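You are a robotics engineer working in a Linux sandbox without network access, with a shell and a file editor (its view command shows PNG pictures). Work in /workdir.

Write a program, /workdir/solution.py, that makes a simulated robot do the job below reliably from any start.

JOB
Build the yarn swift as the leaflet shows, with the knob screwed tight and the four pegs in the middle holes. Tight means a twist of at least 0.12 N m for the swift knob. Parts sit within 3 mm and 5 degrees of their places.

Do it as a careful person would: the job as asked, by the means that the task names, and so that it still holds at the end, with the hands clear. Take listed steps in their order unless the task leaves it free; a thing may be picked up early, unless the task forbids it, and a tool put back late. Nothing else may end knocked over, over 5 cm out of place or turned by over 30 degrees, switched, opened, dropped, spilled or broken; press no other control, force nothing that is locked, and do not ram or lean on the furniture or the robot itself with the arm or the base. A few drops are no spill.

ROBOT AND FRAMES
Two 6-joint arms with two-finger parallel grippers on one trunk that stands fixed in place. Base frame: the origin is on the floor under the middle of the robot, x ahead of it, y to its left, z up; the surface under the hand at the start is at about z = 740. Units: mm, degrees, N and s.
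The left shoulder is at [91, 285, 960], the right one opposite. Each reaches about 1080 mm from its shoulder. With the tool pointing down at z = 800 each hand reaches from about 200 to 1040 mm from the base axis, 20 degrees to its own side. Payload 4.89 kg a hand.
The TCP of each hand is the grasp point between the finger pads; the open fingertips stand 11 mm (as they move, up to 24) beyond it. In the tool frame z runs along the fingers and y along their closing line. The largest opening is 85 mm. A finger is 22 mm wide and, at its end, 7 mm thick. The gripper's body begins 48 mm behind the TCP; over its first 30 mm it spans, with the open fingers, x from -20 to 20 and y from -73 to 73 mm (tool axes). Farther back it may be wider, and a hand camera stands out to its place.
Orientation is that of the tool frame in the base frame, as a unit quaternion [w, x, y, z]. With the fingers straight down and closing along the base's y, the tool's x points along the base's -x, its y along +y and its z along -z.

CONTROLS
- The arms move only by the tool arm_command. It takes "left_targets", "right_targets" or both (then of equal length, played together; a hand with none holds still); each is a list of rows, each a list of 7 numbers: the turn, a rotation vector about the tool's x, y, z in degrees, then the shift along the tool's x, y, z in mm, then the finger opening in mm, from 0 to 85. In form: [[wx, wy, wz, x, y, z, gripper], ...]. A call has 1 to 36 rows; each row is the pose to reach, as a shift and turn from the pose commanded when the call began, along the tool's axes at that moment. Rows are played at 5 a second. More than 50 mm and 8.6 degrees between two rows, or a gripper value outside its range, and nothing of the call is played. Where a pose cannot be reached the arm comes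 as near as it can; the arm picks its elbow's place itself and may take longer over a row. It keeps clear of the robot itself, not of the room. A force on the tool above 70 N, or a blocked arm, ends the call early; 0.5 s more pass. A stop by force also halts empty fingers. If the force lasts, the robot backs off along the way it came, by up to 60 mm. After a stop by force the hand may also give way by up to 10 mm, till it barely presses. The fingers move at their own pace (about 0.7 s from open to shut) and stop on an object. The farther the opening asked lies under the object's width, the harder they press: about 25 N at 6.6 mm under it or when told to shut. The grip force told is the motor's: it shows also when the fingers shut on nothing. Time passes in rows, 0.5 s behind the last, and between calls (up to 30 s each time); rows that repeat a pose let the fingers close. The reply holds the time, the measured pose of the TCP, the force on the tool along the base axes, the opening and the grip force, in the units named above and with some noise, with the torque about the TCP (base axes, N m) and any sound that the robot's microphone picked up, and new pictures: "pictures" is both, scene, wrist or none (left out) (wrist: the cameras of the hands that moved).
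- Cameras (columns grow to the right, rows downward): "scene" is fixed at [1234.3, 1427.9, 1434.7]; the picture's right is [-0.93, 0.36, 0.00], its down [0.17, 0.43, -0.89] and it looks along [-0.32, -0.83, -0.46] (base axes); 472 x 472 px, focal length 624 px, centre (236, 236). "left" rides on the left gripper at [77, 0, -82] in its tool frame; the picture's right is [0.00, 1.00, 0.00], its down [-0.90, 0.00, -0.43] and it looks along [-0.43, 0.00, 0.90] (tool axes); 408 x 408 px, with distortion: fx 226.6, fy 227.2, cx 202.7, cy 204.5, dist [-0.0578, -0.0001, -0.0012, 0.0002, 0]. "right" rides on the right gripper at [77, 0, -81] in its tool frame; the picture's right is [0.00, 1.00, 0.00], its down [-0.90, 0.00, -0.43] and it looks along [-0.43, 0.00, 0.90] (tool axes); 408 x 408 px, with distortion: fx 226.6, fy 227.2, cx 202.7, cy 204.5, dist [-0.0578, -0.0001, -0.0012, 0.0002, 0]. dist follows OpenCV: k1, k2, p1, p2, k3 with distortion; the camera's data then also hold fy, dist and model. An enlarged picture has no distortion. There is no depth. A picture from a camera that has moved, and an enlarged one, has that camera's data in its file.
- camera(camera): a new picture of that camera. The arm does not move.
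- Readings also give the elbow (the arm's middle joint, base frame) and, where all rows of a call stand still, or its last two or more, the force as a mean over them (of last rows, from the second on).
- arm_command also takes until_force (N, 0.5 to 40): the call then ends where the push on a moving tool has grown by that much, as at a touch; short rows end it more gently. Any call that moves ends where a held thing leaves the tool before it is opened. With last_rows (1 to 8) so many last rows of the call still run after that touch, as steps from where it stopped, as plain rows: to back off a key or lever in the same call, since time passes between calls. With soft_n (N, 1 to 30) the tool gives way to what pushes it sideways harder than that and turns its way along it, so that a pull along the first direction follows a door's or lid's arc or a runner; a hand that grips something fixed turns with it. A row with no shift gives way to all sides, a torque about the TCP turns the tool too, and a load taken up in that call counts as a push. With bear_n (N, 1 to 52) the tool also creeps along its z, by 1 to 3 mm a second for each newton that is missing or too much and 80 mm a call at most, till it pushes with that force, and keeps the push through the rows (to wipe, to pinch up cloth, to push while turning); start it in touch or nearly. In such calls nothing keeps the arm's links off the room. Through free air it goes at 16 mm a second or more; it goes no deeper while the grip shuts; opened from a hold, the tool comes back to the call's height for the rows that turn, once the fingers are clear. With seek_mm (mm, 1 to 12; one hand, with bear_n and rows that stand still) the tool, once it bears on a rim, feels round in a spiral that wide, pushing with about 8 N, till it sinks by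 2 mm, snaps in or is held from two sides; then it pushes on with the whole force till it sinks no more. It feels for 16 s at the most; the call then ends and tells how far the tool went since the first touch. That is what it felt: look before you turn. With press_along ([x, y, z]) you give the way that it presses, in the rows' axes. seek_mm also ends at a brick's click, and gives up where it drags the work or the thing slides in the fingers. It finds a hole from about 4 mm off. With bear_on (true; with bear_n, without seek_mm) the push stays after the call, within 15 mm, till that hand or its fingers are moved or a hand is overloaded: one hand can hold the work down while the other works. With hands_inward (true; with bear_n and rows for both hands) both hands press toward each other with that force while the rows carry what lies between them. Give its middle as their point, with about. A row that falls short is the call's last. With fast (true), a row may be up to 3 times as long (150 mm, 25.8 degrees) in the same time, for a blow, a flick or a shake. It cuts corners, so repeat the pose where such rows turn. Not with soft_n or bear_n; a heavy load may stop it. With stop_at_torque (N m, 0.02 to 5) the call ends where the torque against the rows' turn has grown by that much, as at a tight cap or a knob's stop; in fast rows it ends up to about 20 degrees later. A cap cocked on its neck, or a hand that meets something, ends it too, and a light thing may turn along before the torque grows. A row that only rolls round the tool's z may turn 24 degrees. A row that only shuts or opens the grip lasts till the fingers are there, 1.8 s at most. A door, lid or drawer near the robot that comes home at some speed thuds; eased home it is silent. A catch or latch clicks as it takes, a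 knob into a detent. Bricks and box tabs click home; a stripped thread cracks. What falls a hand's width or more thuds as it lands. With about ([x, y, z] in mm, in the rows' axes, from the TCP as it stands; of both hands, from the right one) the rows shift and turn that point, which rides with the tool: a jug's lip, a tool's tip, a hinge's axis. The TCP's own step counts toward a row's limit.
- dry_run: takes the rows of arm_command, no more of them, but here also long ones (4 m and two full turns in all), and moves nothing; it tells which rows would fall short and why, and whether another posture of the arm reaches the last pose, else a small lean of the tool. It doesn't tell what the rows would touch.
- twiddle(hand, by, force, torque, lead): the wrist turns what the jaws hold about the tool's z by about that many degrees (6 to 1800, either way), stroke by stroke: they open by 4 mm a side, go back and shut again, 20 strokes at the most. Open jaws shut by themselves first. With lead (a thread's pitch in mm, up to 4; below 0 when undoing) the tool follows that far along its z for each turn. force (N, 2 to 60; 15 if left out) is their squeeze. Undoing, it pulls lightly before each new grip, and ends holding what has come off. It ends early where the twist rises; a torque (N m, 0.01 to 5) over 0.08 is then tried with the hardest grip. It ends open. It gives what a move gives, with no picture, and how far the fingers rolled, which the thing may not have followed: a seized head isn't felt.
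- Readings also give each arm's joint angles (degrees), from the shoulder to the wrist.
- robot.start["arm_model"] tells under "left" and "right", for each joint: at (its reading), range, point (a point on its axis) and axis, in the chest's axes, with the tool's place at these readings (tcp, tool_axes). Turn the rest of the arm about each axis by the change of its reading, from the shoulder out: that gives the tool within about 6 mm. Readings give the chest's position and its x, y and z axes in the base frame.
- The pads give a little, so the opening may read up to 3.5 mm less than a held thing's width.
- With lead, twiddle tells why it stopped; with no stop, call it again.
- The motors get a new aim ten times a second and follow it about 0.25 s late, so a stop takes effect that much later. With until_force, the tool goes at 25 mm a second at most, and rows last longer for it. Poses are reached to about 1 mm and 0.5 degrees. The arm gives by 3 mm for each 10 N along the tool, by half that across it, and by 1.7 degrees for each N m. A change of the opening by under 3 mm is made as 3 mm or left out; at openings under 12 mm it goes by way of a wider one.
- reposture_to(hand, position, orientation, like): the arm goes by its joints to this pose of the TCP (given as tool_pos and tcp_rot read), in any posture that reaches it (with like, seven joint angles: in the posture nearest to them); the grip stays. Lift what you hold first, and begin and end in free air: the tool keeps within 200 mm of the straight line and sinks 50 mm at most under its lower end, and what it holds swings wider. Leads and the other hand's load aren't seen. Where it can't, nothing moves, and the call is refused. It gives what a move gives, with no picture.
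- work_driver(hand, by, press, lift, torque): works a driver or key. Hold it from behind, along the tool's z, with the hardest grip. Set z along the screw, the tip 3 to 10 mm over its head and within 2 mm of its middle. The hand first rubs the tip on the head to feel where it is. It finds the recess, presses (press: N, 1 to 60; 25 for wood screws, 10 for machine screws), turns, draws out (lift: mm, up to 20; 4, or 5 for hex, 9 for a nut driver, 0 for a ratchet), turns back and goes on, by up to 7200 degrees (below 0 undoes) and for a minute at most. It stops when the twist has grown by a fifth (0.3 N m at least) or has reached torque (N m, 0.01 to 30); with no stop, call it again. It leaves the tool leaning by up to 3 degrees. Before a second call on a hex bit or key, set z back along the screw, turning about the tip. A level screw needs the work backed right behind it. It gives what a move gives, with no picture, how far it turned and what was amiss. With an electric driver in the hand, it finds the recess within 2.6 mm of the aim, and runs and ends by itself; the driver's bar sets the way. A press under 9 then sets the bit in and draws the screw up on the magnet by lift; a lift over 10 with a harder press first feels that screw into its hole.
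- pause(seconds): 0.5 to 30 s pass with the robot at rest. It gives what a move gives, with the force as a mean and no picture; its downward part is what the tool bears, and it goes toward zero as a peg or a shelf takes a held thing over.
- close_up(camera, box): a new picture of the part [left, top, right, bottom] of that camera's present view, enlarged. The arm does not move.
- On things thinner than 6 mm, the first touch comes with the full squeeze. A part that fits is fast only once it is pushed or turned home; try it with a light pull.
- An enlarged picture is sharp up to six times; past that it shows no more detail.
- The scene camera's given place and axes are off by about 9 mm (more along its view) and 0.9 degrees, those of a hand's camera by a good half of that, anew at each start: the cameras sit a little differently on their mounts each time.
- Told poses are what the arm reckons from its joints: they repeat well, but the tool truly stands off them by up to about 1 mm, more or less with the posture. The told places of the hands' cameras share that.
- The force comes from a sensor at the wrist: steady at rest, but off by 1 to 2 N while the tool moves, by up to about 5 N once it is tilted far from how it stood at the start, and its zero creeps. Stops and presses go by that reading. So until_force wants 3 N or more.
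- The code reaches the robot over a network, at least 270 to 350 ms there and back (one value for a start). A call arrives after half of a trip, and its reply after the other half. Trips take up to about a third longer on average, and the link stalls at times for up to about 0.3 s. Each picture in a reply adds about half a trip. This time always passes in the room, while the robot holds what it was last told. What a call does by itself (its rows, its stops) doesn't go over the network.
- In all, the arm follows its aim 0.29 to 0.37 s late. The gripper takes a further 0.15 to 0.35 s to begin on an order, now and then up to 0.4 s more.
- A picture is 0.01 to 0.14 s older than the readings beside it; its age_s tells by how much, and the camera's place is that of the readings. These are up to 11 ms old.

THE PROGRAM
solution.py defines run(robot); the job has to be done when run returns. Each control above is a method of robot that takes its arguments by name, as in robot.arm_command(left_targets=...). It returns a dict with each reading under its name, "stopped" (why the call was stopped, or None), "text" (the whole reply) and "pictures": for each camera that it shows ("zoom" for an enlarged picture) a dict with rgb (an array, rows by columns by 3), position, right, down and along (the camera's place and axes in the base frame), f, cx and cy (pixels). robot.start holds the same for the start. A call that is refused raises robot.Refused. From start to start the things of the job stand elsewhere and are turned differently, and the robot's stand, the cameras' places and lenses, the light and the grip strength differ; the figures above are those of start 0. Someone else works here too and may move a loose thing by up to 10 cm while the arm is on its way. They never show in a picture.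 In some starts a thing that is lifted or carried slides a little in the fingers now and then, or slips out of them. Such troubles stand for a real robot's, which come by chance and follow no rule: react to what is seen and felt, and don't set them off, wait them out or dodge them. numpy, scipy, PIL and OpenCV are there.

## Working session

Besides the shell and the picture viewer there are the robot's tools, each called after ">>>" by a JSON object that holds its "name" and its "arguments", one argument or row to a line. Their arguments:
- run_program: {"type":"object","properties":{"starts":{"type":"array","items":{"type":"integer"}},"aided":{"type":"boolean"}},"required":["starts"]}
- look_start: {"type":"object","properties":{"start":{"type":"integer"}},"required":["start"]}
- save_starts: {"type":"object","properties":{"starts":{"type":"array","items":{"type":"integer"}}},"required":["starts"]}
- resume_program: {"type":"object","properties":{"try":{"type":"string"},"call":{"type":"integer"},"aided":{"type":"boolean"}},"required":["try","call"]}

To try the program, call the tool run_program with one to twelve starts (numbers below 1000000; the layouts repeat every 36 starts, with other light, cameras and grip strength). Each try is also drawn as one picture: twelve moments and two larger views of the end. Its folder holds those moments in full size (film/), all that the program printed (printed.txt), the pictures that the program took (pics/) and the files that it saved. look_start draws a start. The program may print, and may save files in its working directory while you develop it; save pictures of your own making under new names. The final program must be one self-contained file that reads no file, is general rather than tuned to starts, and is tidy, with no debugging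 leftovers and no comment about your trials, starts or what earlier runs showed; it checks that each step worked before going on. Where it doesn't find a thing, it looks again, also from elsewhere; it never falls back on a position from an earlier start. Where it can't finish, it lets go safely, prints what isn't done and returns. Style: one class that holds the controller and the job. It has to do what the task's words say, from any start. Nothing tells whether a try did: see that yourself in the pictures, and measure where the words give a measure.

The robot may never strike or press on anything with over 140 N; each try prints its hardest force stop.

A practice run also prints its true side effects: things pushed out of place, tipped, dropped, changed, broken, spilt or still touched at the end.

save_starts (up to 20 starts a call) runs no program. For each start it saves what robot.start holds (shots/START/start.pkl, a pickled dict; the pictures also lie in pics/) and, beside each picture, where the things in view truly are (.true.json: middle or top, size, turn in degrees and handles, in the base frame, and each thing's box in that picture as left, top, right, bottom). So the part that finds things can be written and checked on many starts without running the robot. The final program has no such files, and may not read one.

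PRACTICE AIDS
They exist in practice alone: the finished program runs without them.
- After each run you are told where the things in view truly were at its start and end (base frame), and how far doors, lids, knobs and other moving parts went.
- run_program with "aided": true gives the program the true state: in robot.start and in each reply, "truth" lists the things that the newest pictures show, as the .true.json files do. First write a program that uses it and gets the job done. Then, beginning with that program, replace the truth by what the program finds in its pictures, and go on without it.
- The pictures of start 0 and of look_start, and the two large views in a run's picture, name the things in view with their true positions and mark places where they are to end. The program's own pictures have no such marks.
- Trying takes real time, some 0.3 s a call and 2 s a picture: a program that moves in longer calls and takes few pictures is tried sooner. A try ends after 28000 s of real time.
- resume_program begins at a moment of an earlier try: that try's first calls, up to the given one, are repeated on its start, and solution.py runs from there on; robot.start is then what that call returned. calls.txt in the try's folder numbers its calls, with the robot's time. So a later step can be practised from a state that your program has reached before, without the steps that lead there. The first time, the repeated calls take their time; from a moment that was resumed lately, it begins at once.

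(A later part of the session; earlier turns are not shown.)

```bash
cd /workdir && sed -n 541,1100p src/d_job.py; cat src/e_run.py
```

```text
        """Brings the load to just over the spindle's tip; yaws() gives the ways the hand may face."""
        aside = [0, 30, 0] if self.held.kind in self.ARMS else [-25, 0, 0]
        hover = 45 if self.held.kind in self.ARMS else 28
        for _ in range(3):
            tip = self.base.p + self.SPINDLE * UP
            offers = [(cost, *self.carrying(tip - 15 * UP, yaw)) for cost, yaw in yaws()]
            choice = self.best_pose(offers, self.gap(), self.obstacles(self.base), hover + 15)
            if not choice:
                raise RuntimeError('the hand cannot get over the spindle')
            p, attitude = choice
            self.travel(p + (hover + 15) * UP + self.axes(attitude) @ aside, attitude)
            pic = self.look()
            self.check_load(pic)
            if self.check_spindle(pic):
                yaw = attitude[0]
                if self.held.kind == 'upper arm':
                    across = self.bearing(self.in_hand().R.T @ self.built['lower arm'].R[:, 0])
                    yaw = self.attitude()[0] + across % 180 - 90
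                p, attitude = self.carrying(self.base.p + (self.SPINDLE + 3) * UP, yaw)
                self.move(p + 12 * UP, attitude, pace=20, rest=0)
                self.settle(p, attitude)
                return
            self.find_swift()
        raise RuntimeError('the spindle cannot be made out')

    def slide_on(self):
        """Lowers the load down the spindle, feeling for the way where it catches, and lets go."""
        kind = self.held.kind
        seat = self.table + self.SEAT[kind]
        down = [float(x) for x in -self.pose()[1][2]]
        for force, feel in ((4, 0), (8, 0), (8, 3), (8, 2)):
            if feel:
                self.command(np.zeros((8, 6)), bear_n=6, seek_mm=feel, press_along=down)
            if self.in_hand().p[2] > seat + 2:
                self.lift(seat - 3 - self.in_hand().p[2], pace=2.5, until_force=force)
            if self.in_hand().p[2] < seat + (4 if kind != 'bush' else 10):
                break
        if self.in_hand().p[2] > seat + (12 if kind != 'upper arm' else 7):
            raise RuntimeError(f'the {kind} does not go down the spindle')
        self.note_swift(self.release().p)

    def height_on_spindle(self, kind):
        """From over the spindle: how far the bush, collar or knob stands over its seat; inf if it is not there."""
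        _, width, height = self.SIZE[kind]
        self.set_fingers(60)
        pic = self.look()
        if not self.check_spindle(pic):
            raise RuntimeError('the spindle cannot be made out')
        seat = self.thing(kind, self.base.p + self.SEAT[kind] * UP)
        close = self.enlarge(pic, seat.p + height * UP, width / 2 + 12)
        seen = self.fit([(close, kind)], seat, (0.2, 0.2, 8, 0, 0, 0), 8)
        return seen.p[2] - seat.p[2] if seen.match > 0.5 and seen.p[2] > seat.p[2] - 6 else np.inf

    def along_arms(self):
        """The ways the hand can face so that its camera sees holes on both sides."""
        if 'upper arm' not in self.built:
            return [(0, yaw) for yaw in range(0, 360, 15)]
        return [(0, self.bearing(self.built['upper arm'].R[:, 0]) + yaw) for yaw in range(0, 360, 90)]

    def go_over_spindle(self, height):
        offers = [(0, self.base.p + height * UP, (yaw, 0, 0)) for _, yaw in self.along_arms()]
        choice = self.best_pose(offers, 60, self.obstacles(), 0)
        if not choice:
            raise RuntimeError('the hand cannot get over the spindle')
        self.travel(*choice)

    def fit_disc(self, kind, again):
        """Steps 2 and 5: the bush or the collar goes on the spindle."""
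        off = np.inf
        if again and not self.held:
            self.find_swift()
        if kind == 'bush':
            self.make_room()
        if again and not self.held:
            self.go_over_spindle(140)
            off = self.height_on_spindle(kind)
        if off > 3.5:
            if not self.held:
                self.fetch_disc(kind)
            self.line_up(self.along_arms)
            self.slide_on()
            self.loose[kind] = self.thing(kind, self.base.p)
            if self.height_on_spindle(kind) > 3.5:
                raise RuntimeError(f'the {kind} is not on its seat')
        self.note_built(kind)

    def note_built(self, kind, R=np.eye(3)):
        self.loose.pop(kind, None)
        self.built[kind] = self.thing(kind, self.base.p + self.SEAT[kind] * UP, R)

    def cross_costs(self, centre, yaws, mate=None):
        """For each yaw of the hand: how awkward it is to lay the first arm so, and its mate across it."""
        points = self.beside_the_cross()
        pickup = mate and self.best_arm_hold(mate, [34], [0], (30, 35), points)
        laying, costs = {}, []
        for yaw in {(yaw + turn) % 360 for yaw in yaws for turn in (0, 90, 270)}:
            arm = self.thing('lower arm', centre + self.SEAT['lower arm'] * UP, self.turned(yaw))
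            laying[yaw] = self.awkwardness(*self.arm_hold(arm, -1, 34, 0, 33), 46, points, 80)
        for yaw in yaws:
            arm = self.thing('lower arm', centre + self.SEAT['lower arm'] * UP, self.turned(yaw))
            local = (points - arm.p) @ arm.R
            room = min(self.box_distance(local, ((-190, 190), (-16, 16), (-30, 130))),
                       self.box_distance(local, ((-16, 16), (-190, 190), (-30, 130))))
            cost = max(30 - room, 0) + 3 * max(12 - room, 0) + min(laying[(yaw + turn) % 360] for turn in (90, 270))
            if mate:
                cost += 2 * max(25 - self.arm_distance(arm, mate), 0)
            if pickup:
                cost += 2 * max(22 - self.clearance(*pickup[:2], 46, self.cloud(arm)), 0)
            costs.append(laying[yaw] + cost)
        return costs

    def arm_ways(self):
        """The ways the hand may face with an arm. The first arm leaves room for the cross and its mate."""
        if 'lower arm' in self.built:
            return [(0, self.bearing(self.built['lower arm'].R[:, 1]) + yaw) for yaw in (0, 180)]
        yaws = range(0, 360, 5)
        return list(zip(self.cross_costs(self.base.p, yaws, self.loose.get('upper arm')), yaws))

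    def arm_is_on(self, kind):
        """Looks, from two sides if need be, whether the arm lies on its seat, and notes it if so."""
        for pic in itertools.islice(self.overviews(self.base), 2):
            arms = [arm for arm in self.arms_on_seat(pic) if self.apart(arm, self.base) < 10]
            if kind == 'lower arm' and arms:
                self.note_swift(arms[0].p)
                self.note_built(kind, self.turned(self.bearing(arms[0].R[:, 0])))
                return True
            if len(arms) == 2 and self.apart(*arms) < 4 and abs(arms[0].R[:, 0] @ arms[1].R[:, 0]) < 0.06:
                self.note_built(kind, self.turned(90) @ self.built['lower arm'].R)
                self.note_arm(arms[0])
                return True
        return False

    def fit_arm(self, kind, again):
        """Steps 3 and 4: the arm with its notch up, then the other one crosswise into it."""
        if self.held and self.held.kind != kind:
            self.put_back()
        if again and not self.held:
            self.find_swift()
            if self.arm_is_on(kind):
                return
        if kind == 'lower arm':
            self.make_room()
        if not self.held:
            self.fetch_arm(kind)
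        self.line_up(self.arm_ways)
        self.slide_on()
        if not self.arm_is_on(kind):
            self.loose[kind] = self.thing(kind, self.base.p)
            raise RuntimeError(f'the {kind} is not on its seat')

    def start_knob(self):
        """Turns the knob on to its thread, tries it with a light pull, and only then lets go."""
        pan = self.pan(self.base.p)
        self.line_up(lambda: [way for way in self.along_arms() if 58 < (way[1] - pan) % 360 < 160])
        self.lift(-14, pace=1, until_force=4)
        turns = [[*-8 * k * self.held.R[:, 2], 0, 0, 0] for k in range(1, 27)]
        self.command(turns, bear_n=4, about=[float(x) for x in self.held.p])
        if not self.lift(6, pace=0.7, until_force=3):
            raise RuntimeError('the knob has not caught its thread')
        self.loose['knob'] = self.release()

    def screw_knob(self, again):
        """Step 6: the knob is started on the thread and turned till it is tight."""
        off = np.inf
        if again and not self.held:
            self.find_swift()
            self.go_over_spindle(155)
            off = self.height_on_spindle('knob')
        if off > 9:
            if not self.held:
                self.fetch_disc('knob')
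            self.start_knob()
            self.go_over_spindle(155)
            off = self.height_on_spindle('knob')
            if off > 9:
                raise RuntimeError('the knob is not on its thread')
        knob = self.thing('knob', self.base.p + (self.SEAT['knob'] + max(off, 0)) * UP)
        self.set_fingers(48)
        self.take(knob, knob.p + (7.5 + self.fingertip(32)) * UP, self.attitude() * [1, 0, 0])
        self.held, stopped = None, None
        for _ in range(5):
            self.reading = self.robot.twiddle(hand='left', by=1800, lead=self.PITCH, torque=self.TIGHT)
            self.opening, stopped = self.gap(), self.reading['stopped']
            if stopped:
                break
        self.lift(45, pace=20)
        self.find_swift()
        self.go_over_spindle(155)
        if 'torque asked' not in (stopped or '') or self.height_on_spindle('knob') > 4.5:
            raise RuntimeError('the knob is not screwed tight')
        self.note_built('knob')

    # ------------------------------------------------------------------ step 7: the pegs

    def peg_lean(self, hole):
        """The least lean, camera underneath, with which the hand can stand a peg in this hole."""
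        ball, points = hole + self.SHOULDER * UP, self.obstacles()
        for lean in (0, -8, -16, -24, -30, -36):
            offers = [(0, ball - 6 * self.axes((yaw, 0, lean))[:, 2], (yaw, 0, lean)) for yaw in range(0, 360, 15)]
            choice = self.best_pose(offers, 33, points, 75)
            if choice and self.clearance(*choice, 33, points) > 8:
                return lean
        raise RuntimeError('a peg hole is out of reach')

    def fetch_peg(self, lean):
        """Takes a peg by its ball and draws it out of the board."""
        last = self.thing('peg', np.mean([peg.p for peg in self.pegs], 0)) if self.pegs else None
        for pic in self.overviews(last, 360):
            pegs = sorted(self.take_stock(pic), key=lambda peg: self.apart(peg, self.base))
            if pegs:
                break
        else:
            self.pegs, self.loose['peg'] = [], self.thing('peg', self.base.p)
            raise RuntimeError('no peg is left in the board')
        for peg in pegs:
            offers = [(0, peg.p - 6 * self.axes((yaw, 0, lean))[:, 2], (yaw, 0, lean)) for yaw in range(0, 360, 10)]
            choice = self.best_pose(offers, 38, self.obstacles(peg), 60)
            if choice:
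                break
        else:
            raise RuntimeError('the hand cannot get at a peg')
        p, attitude = choice
        self.set_fingers(38)
        self.travel(p + 45 * UP, attitude)
        close = self.enlarge(self.look(), peg.p - 35 * UP, 50)
        near = self.fit([(close, 'seated peg')], peg, (5, 5, 0.3, 1, 1, 0), 10)
        if near.match < 0.6:    # it may stand on its tip, beside its hole
            near = self.fit([(close, 'seated peg')], peg, (8, 8, 12, 2, 2, 0), 15)
        if near.match < 0.6:
            raise RuntimeError('the peg is no longer where it was')
        self.take(near, p + near.p - peg.p, attitude)
        self.pegs = [other for other in self.pegs if other is not peg]
        if self.lift(24, pace=4, until_force=10):
            raise RuntimeError('the peg does not come out of its board')

    def measure_fallen(self, thing, first):
        """A fallen part, seen in a first close-up, measured from another side too; None if the two disagree."""
        middle, across = self.middle(thing), self.bearing(thing.R[:, 2]) + 90
        asides = [middle + 90 * self.heading(across + turn) for turn in (0, 180)]
        for aside in sorted(asides, key=lambda aside: -np.linalg.norm(aside - first['position'])):
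            pic = self.look_down(aside, max(290, middle[2] - self.table + 240))
            second = self.past_known_things(self.enlarge(pic, middle, 95 if thing.kind == 'peg' else 45), thing.p[2])
            if thing.kind == 'peg':
                both = self.range_peg([first, second], thing)
            else:
                views = [(pic, 'fallen ' + thing.kind) for pic in (first, second)]
                both = self.fit(views, thing, (15, 15, 15, 8, 8, 0), 15)
            if both.match > 0.62 and both.worth > (200 * self.showing(both) if thing.kind == 'peg' else 60):
                self.loose[thing.kind] = self.pointing(thing.kind, both.p, -both.R[:, 2])
                return self.loose[thing.kind]
        return None

    def find_fallen_peg(self):
        """A peg that is neither in the board nor in the swift, or None."""
        for pic in self.overviews(self.loose.pop('peg'), 330):
            self.take_stock(pic)
            for peg in self.spot_fallen_pegs(pic)[:3]:
                close = self.past_known_things(self.enlarge(pic, self.middle(peg), 85), peg.p[2])
                peg = self.fit_fallen_peg(close, peg, thorough=True)
                if peg.match > 0.7:
                    peg = self.measure_fallen(peg, close)
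                    if peg:
                        return peg
                    break
            if len(self.pegs) + len(self.seated) >= 4:
                break
        return None

    def side_hold(self, thing, station, side, angle, turn=0):
        """The pose of the hand on a fallen part, at a station of its axis and at an angle to that.

        The part sits as deep between the pads as the surface under it allows.
        """
        width, point = self.SIZE[thing.kind][1], thing.p + station * thing.R[:, 2]
        attitude = np.array([self.bearing(-thing.R[:, 2]) + 90 + 90 * side + turn, 0, side * (self.tilt(thing) - angle)])
        lowest = (thing.p + self.corners(self.box(thing.kind)) @ thing.R.T)[:, 2].min()
        lean = np.radians(attitude[2])
        inset = min(width / 2 - 1, point[2] - lowest - 1, 10) / (abs(np.sin(lean)) + np.cos(lean))
        on_pad = [(inset - 11) * np.sign(round(lean, 1)), 0, self.fingertip(width) - inset]
        return point - self.axes(attitude) @ on_pad, attitude

    def best_side_hold(self, thing, manners, points):
        """The best of manners (cost, station, side, angle); a part on end can be taken from all sides."""
        gap, offers = self.SIZE[thing.kind][1] + 14, []
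        for (cost, *manner), turn in itertools.product(manners, [0] if 8 < self.tilt(thing) < 172 else range(0, 360, 20)):
            p, attitude = self.side_hold(thing, *manner, turn)
            if -46 < attitude[2] < 56 and all(self.clearance(p + k * UP, attitude, gap, points) > 3 for k in (12, 27)):
                offers.append((cost, p, attitude, manner[0]))
        return self.best_pose(offers, gap, points, 45)

    def take_from_side(self, thing, hold):
        p, attitude, station = hold
        self.set_fingers(self.SIZE[thing.kind][1] + 14)
        self.travel(p + 45 * UP, attitude)
        pic = self.past_known_things(self.look(), thing.p[2])
        near = self.fit([(pic, 'peg' if thing.kind == 'peg' else 'fallen ' + thing.kind)], thing, (2, 2, 2, 1, 1, 0), 8)
        if near.match < 0.45:
            raise RuntimeError(f'the {thing.kind} is no longer where it was')
        self.take(near, p + near.p - thing.p + station * (near.R - thing.R)[:, 2], attitude)
        self.draw_out()

    def open_mat(self, thing):
        """Middles of bare patches of the mat that are well in reach, the nearest to a thing first."""
        found = []
        for turn in (130, 230):
            ground = self.ground(self.look_down(self.base.p + 180 * self.heading(self.pan(self.base.p) + turn)))
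            spots = ground.grid[::8, ::8].reshape(-1, 3)
            far = np.linalg.norm((spots - self.shoulder)[:, :2], axis=1)
            room = self.depth_in(ground, ground.bare)(spots)
            found += list(spots[(room > (70 if thing.kind == 'peg' else 50)) & (far > 480) & (far < 900)])
        return sorted(found, key=lambda spot: np.linalg.norm(spot - thing.p))[:100]

    def set_aside(self, spots, handy=lambda place: True):
        """Sets the load down at a handy one of these spots: a peg lying, other parts as upright as the hand can."""
        kind, upright = self.held.kind, self.carrying(UP, 0)[1][2]
        leans = [(upright + tilt + 180) % 360 - 180 for tilt in (0, 90, -90, 180) if tilt % 180 or kind != 'peg']
        lean = min(leans, key=lambda lean: max(-45 - lean, lean - 55, 0))
        body = self.held.p + self.corners(self.box(kind)) @ self.held.R.T
        for spot, yaw in itertools.product(spots, range(0, 360, 30)):
            attitude = np.array([yaw, 0, np.clip(lean, -42, 52)])
            R = self.axes(attitude)
            p = spot - np.r_[(R @ body.mean(0))[:2], (body @ R[2]).min()]
            if self.awkwardness(p, attitude, self.gap() + 14, self.obstacles(), 45) < 5:
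                if handy(self.thing(kind, p + R @ self.held.p, R @ self.held.R)):
                    self.put_down(p, attitude)
                    return
        raise RuntimeError(f'there is no room to set the {kind} down')

    def pushes(self, thing, body, on_table):
        """Offers for pushing this piece of a thing toward more room: (cost, start, attitude, end)."""
        others, own = self.obstacles(thing), self.cloud(thing)
        centre = np.r_[body.mean(0)[:2], body[:, 2].min()]
        beside = others[(others[:, 2] > centre[2] + 3) & (others[:, 2] < centre[2] + 130), :2]
        for push in map(self.heading, range(0, 360, 20)):
            start, end = centre - (((centre - body) @ push).max() + 14) * push, centre + 25 * push
            rooms = [np.linalg.norm(beside - (centre + k * push)[:2], axis=1).min(initial=70) for k in (0, 20, 50)]
            if rooms[1] < rooms[0] - 2 or on_table(centre + 50 * push) <= min(on_table(centre), 60):
                continue
            for attitude in itertools.product(range(0, 360, 30), [0], (0, 20, 40, -20)):
                R = self.axes(attitude)
                tips = (3 + 11 * abs(R[2, 0])) * UP - self.fingertip(0) * R[:, 2]
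                way = [start + 25 * UP, start + 12 * UP, *np.linspace(start, end, 4)]
                if self.clearance(start + tips, attitude, 0, own) > 0:
                    if all(self.clearance(q + tips, attitude, 0, others) > 2 for q in way):
                        cost = 200 + abs(attitude[2]) / 5 + rooms[0] - 2 * rooms[2] - 15 * abs(R[:, 1] @ push)
                        yield cost, start + tips, attitude, end + tips

    def nudge(self, thing):
        """Pushes a part that the fingers cannot get round toward more room, with their shut tips."""
        ground = self.ground(self.look_down(thing.p))
        on_table = self.depth_in(ground, ground.bare | ground.covered)
        x, y, z = self.box(thing.kind)
        pieces = [(x, y, z)]
        if thing.kind == 'peg':
            pieces = [(x, y, (top - 16, top)) for top in (8, -50, -105)]
        elif 'arm' in thing.kind:
            pieces = [((end - 20, end + 20), y, z) for end in (-170, 170)]
        offers = [offer for piece in pieces
                  for offer in self.pushes(thing, thing.p + self.corners(piece) @ thing.R.T, on_table)]
        choice = self.best_pose(offers, 0, self.obstacles(thing), 45)
        if not choice:
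            raise RuntimeError(f'the hand cannot get at the {thing.kind}')
        p, attitude, end = choice
        self.set_fingers(0)
        self.travel(p + 45 * UP, attitude)
        if self.move(p, attitude, pace=5, until_force=4):
            self.lift(2)
        self.move(self.pose()[0] + end - p, pace=3, until_force=6)
        self.lift(45, pace=6, until_force=10)

    def right_disc(self, disc):
        """Turns a fallen bush, collar or knob upright, or by a quarter turn at least if it lies on its head."""
        station = self.SIZE[disc.kind][2] / 2 + 6 * (disc.kind == 'knob' and self.tilt(disc) < 135)
        manners = [(100 * ((angle + 40 + 5 * side) // 90) + abs(angle - self.tilt(disc)) / 5 + 3 * (side < 0),
                    station, side, angle) for side in (1, -1) for angle in range(0, 181, 10)]
        flipped = self.pointing(disc.kind, 2 * self.middle(disc) - disc.p, disc.R[:, 2])
        for limit, lying in itertools.product((100, np.inf), [disc] if disc.kind == 'knob' else [disc, flipped]):
            hold = self.best_side_hold(lying, [way for way in manners if way[0] < limit], self.obstacles(disc))
            if hold:
                spots = self.open_mat(disc)
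                self.take_from_side(lying, hold)
                self.set_aside(spots, lambda place: self.tilt(place) < 20 or self.best_side_hold(
                    place, [(0, station, 1, self.tilt(place) - 50)], self.obstacles()))
                return
        self.nudge(disc)

    def fetch_fallen_peg(self, lean):
        """Takes a fallen peg by its ball so that the hand can stand it up; lays it handier first if need be."""
        by_ball = [(angle / 5, 0, 1, angle) for angle in (0, 10, 20, 30, 40, 45, 50) if angle >= -lean]
        for _ in range(3):
            peg = self.find_fallen_peg()
            if not peg:
                return
            points = self.obstacles(peg)
            hold = self.best_side_hold(peg, by_ball, points)
            if hold:
                self.take_from_side(peg, hold)
                return
            manners = [(abs(station + 50) / 10 + abs(angle - 90) / 5, station, side, angle) for station, side, angle
                       in itertools.product((0, -30, -50, -70, -90), (1, -1), (90, 70, 110, 50, 130))]
            hold = self.best_side_hold(peg, manners, points)
            if hold:
                spots = self.open_mat(peg)
                self.take_from_side(peg, hold)
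                self.set_aside(spots, lambda place: self.best_side_hold(place, by_ball, points))
            else:
                self.nudge(peg)

    def check_peg(self, pic):
        """Measures how the peg hangs in the fingers, for it may have slid or swung. False if it is not made out."""
        def trial(peg, slide=0, roll=0, pitch=0):
            turn = Rotation.from_euler('xy', [roll, pitch], degrees=True).as_matrix()
            guess = self.thing('peg', peg.p - slide * UP, peg.R @ turn)
            return self.fit([(pic, 'peg')], guess, (0.5, 0.3, 2, 2, 2, 0), 0, held=True)

        peg = trial(self.in_hand())
        for change, span in (('roll', 24), ('slide', 14), ('pitch', 30)) * 2:
            if peg.match < 0.8:
                peg = max((trial(peg, **{change: by}) for by in range(-span, span + 1, 2)), key=lambda peg: peg.worth)
        sure = peg.match > 0.55 and peg.worth > 30
        if sure:
            self.note_in_hand(peg)
        return sure

    def aim_peg(self, hole):
        """Measures the peg's tip and the hole in one close-up from just over it. Returns the hand's yaw."""
        for _ in range(4):
            ball = self.hole(*hole) + self.SHOULDER * UP
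            offers = [(0, *self.carrying(ball, yaw)) for yaw in range(0, 360, 10)]
            choice = self.best_pose(offers, 33, self.obstacles(), 45)
            if not choice:
                self.put_back()
                raise RuntimeError('the hand cannot get over the peg hole')
            p, attitude = choice
            self.travel(p + 42 * UP + 4 * self.heading(attitude[0]), attitude)
            pic = self.look()
            if not self.check_peg(pic) or self.tilt(self.in_hand()) > 3:
                continue
            arm = max(self.fit_built_arms(pic), key=lambda arm: arm.pieces + 2 * (arm.kind == hole[0]))
            if arm.pieces >= 2:
                self.note_arm(arm)
                close = self.enlarge(pic, self.hole(*hole) + 12 * UP, 52)
                peg = self.fit([(pic, 'peg'), (close, 'peg')], self.in_hand(), (0, 0, 2, 2, 3, 0), 5, held=True)
                arm = self.fit([(close, 'arm')], self.built[hole[0]], (1, 1, 0.3, 0, 0, 0.7), 5)
                if peg.match > 0.5 and arm.pieces:
                    self.note_in_hand(peg)
                    self.note_arm(arm)
                    return attitude[0]
            self.find_swift()
        raise RuntimeError('the peg and its hole cannot be made out')

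    def lower_peg(self, point, yaw):
        """Lowers the peg's tip at a point of the arm's top till it touches. Returns how far it has gone in."""
        over = point + (self.TIP + 9) * UP
        if self.in_hand().p[2] < over[2]:
            self.lift(over[2] - self.in_hand().p[2], pace=4)
        self.settle(*self.carrying(over, yaw))
        if not self.lift(-44, pace=2, until_force=4):
            raise RuntimeError('the peg has missed the arm')
        return point[2] + self.TIP - self.in_hand().p[2] - self.YIELD

    def insert_peg(self, hole, yaw):
        """Puts the peg's tip into the hole. In doubt, the arm's top beside it tells how far down the tip is."""
        mouth, depth = self.hole(*hole), self.TIP - self.SHOULDER
        sight = self.held.p - self.TIP * self.held.R[:, 2] - self.EYE
        if abs(self.lower_peg(mouth, yaw) - depth) < 3.5:
            return
        short = self.lower_peg(mouth - 16 * hole[1] * self.built[hole[0]].R[:, 0], yaw)
        self.held.p += short * sight / (sight @ self.held.R[:, 2])
        for ahead, aside in ((0, 0), (3, 0), (-3, 0), (0, 3), (0, -3), (6, 0), (-6, 0)):
            if abs(self.lower_peg(mouth + self.turned(yaw) @ [ahead, aside, 0], yaw) - depth) < 5:
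                return
        raise RuntimeError('the peg does not go into its hole')

    def peg_stands(self, pic, hole):
        """Looks whether a peg stands fully in the hole, and notes it if so."""
        goal = self.thing('peg', self.hole(*hole) + self.SHOULDER * UP)
        close = self.enlarge(pic, goal.p - 40 * UP, 60)
        peg = self.fit([(close, 'seated peg')], goal, (3, 3, 3, 2, 2, 0), 8)
        foot = peg.p - self.SHOULDER * peg.R[:, 2]
        if peg.match > 0.6 and np.linalg.norm(foot - self.hole(*hole)) < 6 and peg.R[2, 2] > 0.995:
            self.seated[hole] = goal
        return hole in self.seated

    def fit_peg(self, count, again):
        """Step 7, till so many pegs stand in middle holes."""
        if again and not self.held:
            self.find_swift()
            for pic in itertools.islice(self.overviews(self.base), 2):
                for hole in self.empty_holes():
                    self.peg_stands(pic, hole)
        if len(self.seated) >= count:
            self.loose.pop('peg', None)
            return
        hole = max(self.empty_holes(), key=lambda hole: np.linalg.norm(self.hole(*hole) - self.shoulder))
        if not self.held and 'peg' in self.loose:
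            self.fetch_fallen_peg(self.peg_lean(self.hole(*hole)))
        if not self.held:
            self.fetch_peg(self.peg_lean(self.hole(*hole)))
        self.insert_peg(hole, self.aim_peg(hole))
        self.release(50)
        if not self.peg_stands(self.look(), hole):
            self.loose['peg'] = self.thing('peg', np.r_[self.hole(*hole)[:2], self.table])
            raise RuntimeError('the peg does not stand in its hole')

    def empty_holes(self):
        return [hole for hole in itertools.product(self.ARMS, (1, -1)) if hole not in self.seated]

    # ------------------------------------------------------------------ the job

    def attempt(self, name, step):
        """Runs a step, and again after trouble. True once it has worked."""
        self.bumps = []
        for count in range(self.TRIES):
            try:
                if count:
                    self.draw_back()
                if count % 3 == 2:
                    self.put_back()
                step(count > 0)
                print(f'done: {name}')
                return True
            except (RuntimeError, ValueError, LookupError, self.robot.Refused) as trouble:
                print(f'{name}: {trouble}')
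        return False

    def draw_back(self):
        """Rises clear of whatever the hand was at."""
        if not self.held and self.gap() < 10:
            self.set_fingers(30)
        height = self.table + (130 if not self.held or self.held.kind != 'peg' else 215) - self.pose()[0][2]
        if height > 0:
            self.lift(height, pace=4, until_force=10)

    def build(self):
        steps = [('finding the parts', lambda again: self.get_bearings()),
                 ('bush on the spindle', partial(self.fit_disc, 'bush')),
                 ('lower arm on the spindle', partial(self.fit_arm, 'lower arm')),
                 ('upper arm crosswise', partial(self.fit_arm, 'upper arm')),
                 ('collar on the spindle', partial(self.fit_disc, 'collar')),
                 ('knob screwed tight', self.screw_knob)]
        steps += [(f'peg {count} in a middle hole', partial(self.fit_peg, count)) for count in range(1, 5)]
        while steps and self.attempt(*steps[0]):
            steps.pop(0)
        self.attempt('hands clear', self.withdraw)
        print('not done: ' + '; '.join(name for name, _ in steps) if steps else 'The swift is built.')

    def withdraw(self, again):
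        """Puts back what the hand still holds, or failing that sets it down, and takes the hand away."""
        self.draw_back()
        if self.held and again:
            self.lift(self.table - self.pose()[0][2], pace=4, until_force=4)
            self.release()
        self.put_back()
        self.look_down(self.sweep()[0])


def run(robot):
    SwiftBuilder(robot).build()
```

```bash
cd /workdir && sed -n 1,290p src/b_sight.py
```

```text
    # ------------------------------------------------------------------ geometry

    @staticmethod
    def heading(yaw):
        return np.array([np.cos(np.radians(yaw)), np.sin(np.radians(yaw)), 0.0])

    @staticmethod
    def bearing(vector):
        return np.degrees(np.arctan2(vector[1], vector[0]))

    @staticmethod
    def turned(yaw, tilt=0):
        return Rotation.from_euler('ZY', [yaw, -tilt], degrees=True).as_matrix()

    @staticmethod
    def axes(attitude):
        yaw, roll, lean = attitude
        return Rotation.from_euler('ZXY', [yaw, roll, lean + 180], degrees=True).as_matrix()

    @staticmethod
    def ring(radius, height, x=0.0, count=48):
        a = np.arange(count) * 2 * np.pi / count
        return np.stack([x + radius * np.cos(a), radius * np.sin(a), np.full(count, height)], 1)

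    @staticmethod
    def corners(box):
        return np.array(list(itertools.product(*box)), float)

    @staticmethod
    def fingertip(gap):
        """How far the fingertips stand beyond the TCP at this opening."""
        return 57.15 * np.sqrt(1 - (gap / 114.3 - 0.1028) ** 2) - 32.85

    def thing(self, kind, p, R=np.eye(3)):
        return Record(kind=kind, p=np.array(p, float), R=R)

    def pointing(self, kind, p, down):
        """A thing whose axis, from its top to its underside, runs along down."""
        tilt = np.degrees(np.arctan2(np.hypot(*down[:2]), -down[2]))
        return self.thing(kind, p, self.turned(self.bearing(down), tilt))

    def arm_along(self, kind, middle, way):
        R = self.turned(self.bearing(way), np.degrees(np.arctan2(way[2], np.hypot(*way[:2]))))
        return self.thing(kind, middle - self.SIZE[kind][2] / 2 * R[:, 2], R)

    @staticmethod
    def apart(thing, other):
        return np.linalg.norm((thing.p - other.p)[:2])

    @staticmethod
    def tilt(thing):
        return np.degrees(np.arccos(np.clip(thing.R[2, 2], -1, 1)))

    def box(self, kind):
        length, width, height = self.SIZE[kind]
        heights = (-self.TIP, 9.5) if kind == 'peg' else (0, height)
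        return (-length / 2, length / 2), (-width / 2, width / 2), heights

    def middle(self, thing):
        return thing.p + np.mean(self.box(thing.kind)[2]) * thing.R[:, 2]

    def in_hand(self):
        """The held thing in the base frame."""
        p, R = self.pose()
        return self.thing(self.held.kind, p + R @ self.held.p, R @ self.held.R)

    def note_in_hand(self, thing):
        p, R = self.pose()
        self.held = self.thing(thing.kind, R.T @ (thing.p - p), R.T @ thing.R)

    # ------------------------------------------------------------------ pictures

    def look(self):
        return self.prepared(self.robot.camera(camera='left')['pictures']['left'])

    def enlarge(self, pic, point, radius):
        """A close-up of the ball of this radius round a point of the present view."""
        size = len(pic['rgb'])
        half = float(np.clip(radius * self.scale(pic, point), 34, 130))
        u, v = np.clip(self.project(pic, point), half, size - half)
        box = [int(round(edge)) for edge in (u - half, v - half, u + half, v + half)]
        return self.prepared(self.robot.close_up(camera='left', box=box)['pictures']['zoom'])

    def prepared(self, pic):
        """The picture with what belongs to it: camera axes, hand pose, opening and load."""
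        u, _, vt = np.linalg.svd(np.array([pic['right'], pic['down'], pic['along']], float))
        return dict(pic, axes=u @ vt, pose=self.pose(), gap=self.gap(),
                    load=self.in_hand() if self.held else None,
                    smooth=cv2.GaussianBlur(pic['rgb'].astype(np.float32), (0, 0), 0.8))

    def camera(self, pic, mount=None):
        """True place and axes of the camera, given the shift and turn it has on its mount."""
        mount = self.mount if mount is None else mount
        turn = Rotation.from_rotvec(mount[3:], degrees=True).as_matrix()
        return pic['position'] + pic['axes'].T @ mount[:3], turn @ pic['axes']

    def project(self, pic, points, mount=None):
        eye, axes = self.camera(pic, mount)
        v = (points - eye) @ axes.T
        depth = np.maximum(v[..., 2], 1)
        x, y = np.clip(v[..., 0] / depth, -2, 2), np.clip(v[..., 1] / depth, -2, 2)
        if 'dist' in pic:
            k1, k2, p1, p2, k3 = pic['dist']
            r = x * x + y * y
            near = np.minimum(r, 2.5)
            k = 1 + near * (k1 + near * (k2 + near * k3))
            x, y = (x * k + 2 * p1 * x * y + p2 * (r + 2 * x * x),
                    y * k + 2 * p2 * x * y + p1 * (r + 2 * y * y))
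        return np.stack([pic['cx'] + pic['f'] * x, pic['cy'] + pic.get('fy', pic['f']) * y], -1) - 0.5

    def scale(self, pic, point):
        """Pixels to the millimetre at a point."""
        eye, axes = self.camera(pic)
        return pic['f'] / max((point - eye) @ axes[2], 40)

    def at_height(self, pic, point, z):
        """The point at height z that the picture shows in the same place."""
        eye = self.camera(pic)[0]
        return eye + (point - eye) * (z - eye[2]) / (point[..., 2:] - eye[2])

    def unhidden(self, pic, with_load=True):
        """Mask of the pixels that neither the hand nor its load covers."""
        p, R = pic['pose']
        half, tip = pic['gap'] / 2, self.fingertip(pic['gap'])
        finger = self.corners([(-11.5, 11.5), (half, half + 14), (tip - 39, tip + 0.5)])
        links = np.vstack([self.corners([(-14, 19), (half + 3, half + 24), (tip - 39, tip - 42)]),
                           self.corners([(-14, 20), (max(half - 20, 6), half + 36), (-52, -60)])])
        palm = self.corners([(-15, 15), (0, 45), (-52, -60)])
        clouds = [p + (c * [1, side, 1]) @ R.T for c in (finger, links, palm) for side in (1, -1)]
        if with_load and pic['load']:
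            load = pic['load']
            cloud = self.corners(self.box(load.kind))
            clouds.append(load.p + np.vstack([cloud * [k, 1, 1] for k in (1, 0.6, 0.3)]) @ load.R.T)
        mask = np.ones(pic['rgb'].shape[:2], np.uint8)
        for cloud in clouds + pic.get('covers', []):
            cv2.fillConvexPoly(mask, cv2.convexHull(self.project(pic, cloud).round().astype(np.int32)), 0)
        return cv2.erode(mask, np.ones((5, 5), np.uint8), borderValue=0)

    @staticmethod
    def sample(image, uv):
        uv = uv.astype(np.float32)
        return cv2.remap(image, uv[..., 0], uv[..., 1], cv2.INTER_LINEAR)

    def plan_view(self, pic, z, pitch):
        """The picture laid on a level plane: grid points, their colours, and which are seen."""
        eye, axes = self.camera(pic)
        middle = eye + axes[2] * (z - eye[2]) / axes[2][2]
        steps = np.arange(-1.1 * (eye[2] - z), 1.1 * (eye[2] - z), pitch)
        grid = middle + np.stack(np.meshgrid(steps, steps, [0.0]), -1)[:, :, 0]
        uv = self.project(pic, grid)
        return grid, self.sample(pic['smooth'], uv), self.sample(self.unhidden(pic), uv) > 0

    # ------------------------------------------------------------------ fitting outlines

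    def outline(self, pic, kind, p, R, mount=None, held=False):
        """The visible outline, piece by piece, as (points in the thing's frame, pixels, normals)."""
        loops, hulls = [], []
        clouds = [np.vstack([self.ring(r, z, count=120 if r > 30 else 40) for r, z in solid])
                  for solid in self.SOLIDS.get(kind, ())]
        for cloud in [self.corners(self.box(kind))] if kind == 'arm on edge' else clouds:
            uv = self.project(pic, p + cloud @ R.T, mount).astype(np.float32)
            order = cv2.convexHull(uv, returnPoints=False)[:, 0]
            hulls.append(uv[order])
            order = np.r_[order, order[0]]
            way = np.r_[0, np.cumsum(np.linalg.norm(np.diff(uv[order], axis=0), axis=1))]
            at = np.linspace(0, way[-1], int(np.clip(way[-1] / 2, 24, 110)), endpoint=False)
            loops.append(np.stack([np.interp(at, way, column) for column in cloud[order].T], 1))
        eye_height = (self.camera(pic, mount)[0] - p) @ R[:, 2]
        loops += [self.ring(r, z, x, 72 if r > 9 else 24) for x, r, z in self.RIMS.get(kind, ())
                  if (eye_height > z) == (z > 0)]
        mask, pieces = self.unhidden(pic, not held), []
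        for index, points in enumerate(loops):
            uv = self.project(pic, p + points @ R.T, mount)
            along = np.roll(uv, -1, 0) - np.roll(uv, 1, 0)
            normal = along[:, ::-1] * [1, -1] / (np.linalg.norm(along, axis=1)[:, None] + 1e-9)
            keep = self.sample(mask, uv[None])[0] > 0
            for other, hull in enumerate(hulls):
                if other != index < len(hulls):
                    keep &= [cv2.pointPolygonTest(hull, tuple(map(float, q)), True) < -1 for q in uv]
            if keep.sum() >= 8:
                pieces.append((points[keep], uv[keep], normal[keep]))
        if pieces and 'arm' not in kind:
            pieces = [tuple(np.vstack(part) for part in zip(*pieces))]
        return pieces

    @staticmethod
    def edge_image(pic, kind):
        """Bare steel mirrors its surroundings, so it is told by hue more than by brightness."""
        image = pic['smooth']
        return image - 0.7 * image.mean(2, keepdims=True) if kind == 'spindle' else image

    @staticmethod
    def best_shift(image, uv, normal, reach):
        """The whole-pixel shift that lays an outline best on the picture's edges."""
        pad = ((reach + 1, reach + 1), (reach + 1, reach + 1), (0, 0))
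        gy, gx = (np.pad(g, pad) for g in np.gradient(cv2.GaussianBlur(image, (0, 0), 1), axis=(0, 1)))
        score = 0
        for (u, v), (nu, nv) in zip(uv.round().astype(int) + 1, normal):
            window = np.s_[v:v + 2 * reach + 1, u:u + 2 * reach + 1]
            across = np.linalg.norm(gx[window] * nu + gy[window] * nv, axis=2)
            along = np.linalg.norm(gy[window] * nu - gx[window] * nv, axis=2)
            edge = np.maximum(across - along, 0)
            score = score + edge / (edge + 8)
        row, column = np.unravel_index(np.argmax(score), score.shape)
        return np.array([column, row]) - reach

    def edges(self, image, uv, normal, reach):
        """For each outline point: how far along its normal the edge lies, and whether there is one."""
        steps = np.arange(-reach - 1, reach + 1.01, 0.5)
        line = uv[:, None] + steps[None, :, None] * normal[:, None]
        aside = (normal[:, ::-1] * [1, -1])[:, None]
        left, middle, right = (self.sample(image, line + k * aside) for k in (-1, 0, 1))
        profile = (left + middle + right) / 3
        slope = np.linalg.norm(profile[:, 2:] - profile[:, :-2], axis=2)
        peak = np.zeros(slope.shape, bool)
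        peak[:, 1:-1] = (slope[:, 1:-1] >= slope[:, :-2]) & (slope[:, 1:-1] >= slope[:, 2:])
        steps, rows = steps[1:-1], np.arange(len(uv))
        best = np.argmax(slope * peak * np.exp(-0.5 * (steps / reach) ** 2), 1).clip(1, len(steps) - 2)
        a, b, c = (slope[rows, best + k] for k in (-1, 0, 1))
        slant = np.linalg.norm(left - right, axis=2)[rows, best + 1] / 2
        found = peak[rows, best] & (b > 4) & (slant < 0.7 * b)
        return steps[best] + (0.25 * (a - c) / np.minimum(a - 2 * b + c, -1e-6)).clip(-0.5, 0.5), found

    def fit(self, views, thing, spread, slack, held=False, calibrate=False):
        """Lays a thing's outline on one or more views, each a (picture, kind of outline).

        spread tells how far it may lie off (x, y, z and the turns about them, in its own frame),
        slack how far the first, coarse search goes. The answer also holds the share of the outline
        that lies on edges (match, of the worst view), how many pieces of it do (pieces), and the
        length that does, weighted by that share (worth).
        """
        spread = np.r_[spread, np.array([6, 6, 6, 0.7, 0.7, 0.7]) * calibrate]
        free = np.flatnonzero(spread)

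        def state(x):
            change = np.zeros(12)
            change[free] = x * spread[free]
            turn = Rotation.from_rotvec(change[3:6], degrees=True).as_matrix()
            return thing.p + thing.R @ change[:3], thing.R @ turn, self.mount + change[6:]

        def misfit(x, targets):
            p, R, mount = state(x)
            gaps = [((self.project(pic, p + points @ R.T, mount) - goal) * normal).sum(1)
                    for pic, points, goal, normal in targets]
            return np.concatenate([g / np.sqrt(1 + abs(g) / 0.6) for g in gaps] + [x])

        def pieces(x):
            for view, (pic, kind) in enumerate(views):
                for piece in self.outline(pic, kind, *state(x), held):
                    yield (view, pic, self.edge_image(pic, kind), self.scale(pic, thing.p), *piece)

        x = np.zeros(len(free))
        for stage in range(0 if slack else 1, 5):
            targets = []
            for _, pic, image, scale, points, uv, normal in pieces(x):
                if stage == 0:
                    shift = self.best_shift(image, uv, normal, int(min(slack * scale, 110)) + 1)
                    targets.append((pic, points, uv + shift, normal))
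                    continue
                reach = max(2.0, min(scale * (1.6, 1.0, 0.7, 0.5)[stage - 1], 10))
                offset, found = self.edges(image, uv, normal, reach)
                targets.append((pic, points[found], (uv + offset[:, None] * normal)[found], normal[found]))
            if len(free):
                x = least_squares(misfit, x, args=(targets,), max_nfev=15).x
        hits, good, length = [[] for _ in views], 0, 0
        for view, _, image, scale, _, uv, normal in pieces(x):
            near = max(0.8, scale * (0.8 if thing.kind == 'knob' else 0.35))
            offset, found = self.edges(image, uv, normal, 2 * near + 0.5)
            if thing.kind in ('peg', 'arm', *self.ARMS) and found.any():
                offset -= np.clip(np.median(offset[found]), -1.2, 1.2)    # blur makes dark things look smaller
            hit = found & (abs(offset) < near)
            hits[view] += list(hit)
            good += hit.mean() > 0.55
            length += np.linalg.norm(np.diff(uv, axis=0), axis=1).clip(0, 9)[hit[1:]].sum() / scale
        p, R, mount = state(x)
        match = min(np.mean(hit) if len(hit) >= 16 else 0 for hit in hits)
        return Record(kind=thing.kind, p=p, R=R, mount=mount, match=match, pieces=good, worth=match * length)

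    # ------------------------------------------------------------------ finding things

    @staticmethod
    def disc_means(image, pitch, inner, outer, sectors=1):
        """Means of the image over the sectors of a ring round each pixel."""
        steps = np.arange(-int(outer / pitch) - 1, int(outer / pitch) + 2) * pitch
        x, y = np.meshgrid(steps, steps)
        inside = (np.hypot(x, y) >= inner) & (np.hypot(x, y) <= outer)
        sector = (np.arctan2(y, x) / (2 * np.pi) * sectors + 0.5) % sectors // 1
        kernels = [(inside & (sector == k)).astype(np.float32) for k in range(sectors)]
        return np.array([cv2.filter2D(image, -1, kernel / kernel.sum()) for kernel in kernels])
```

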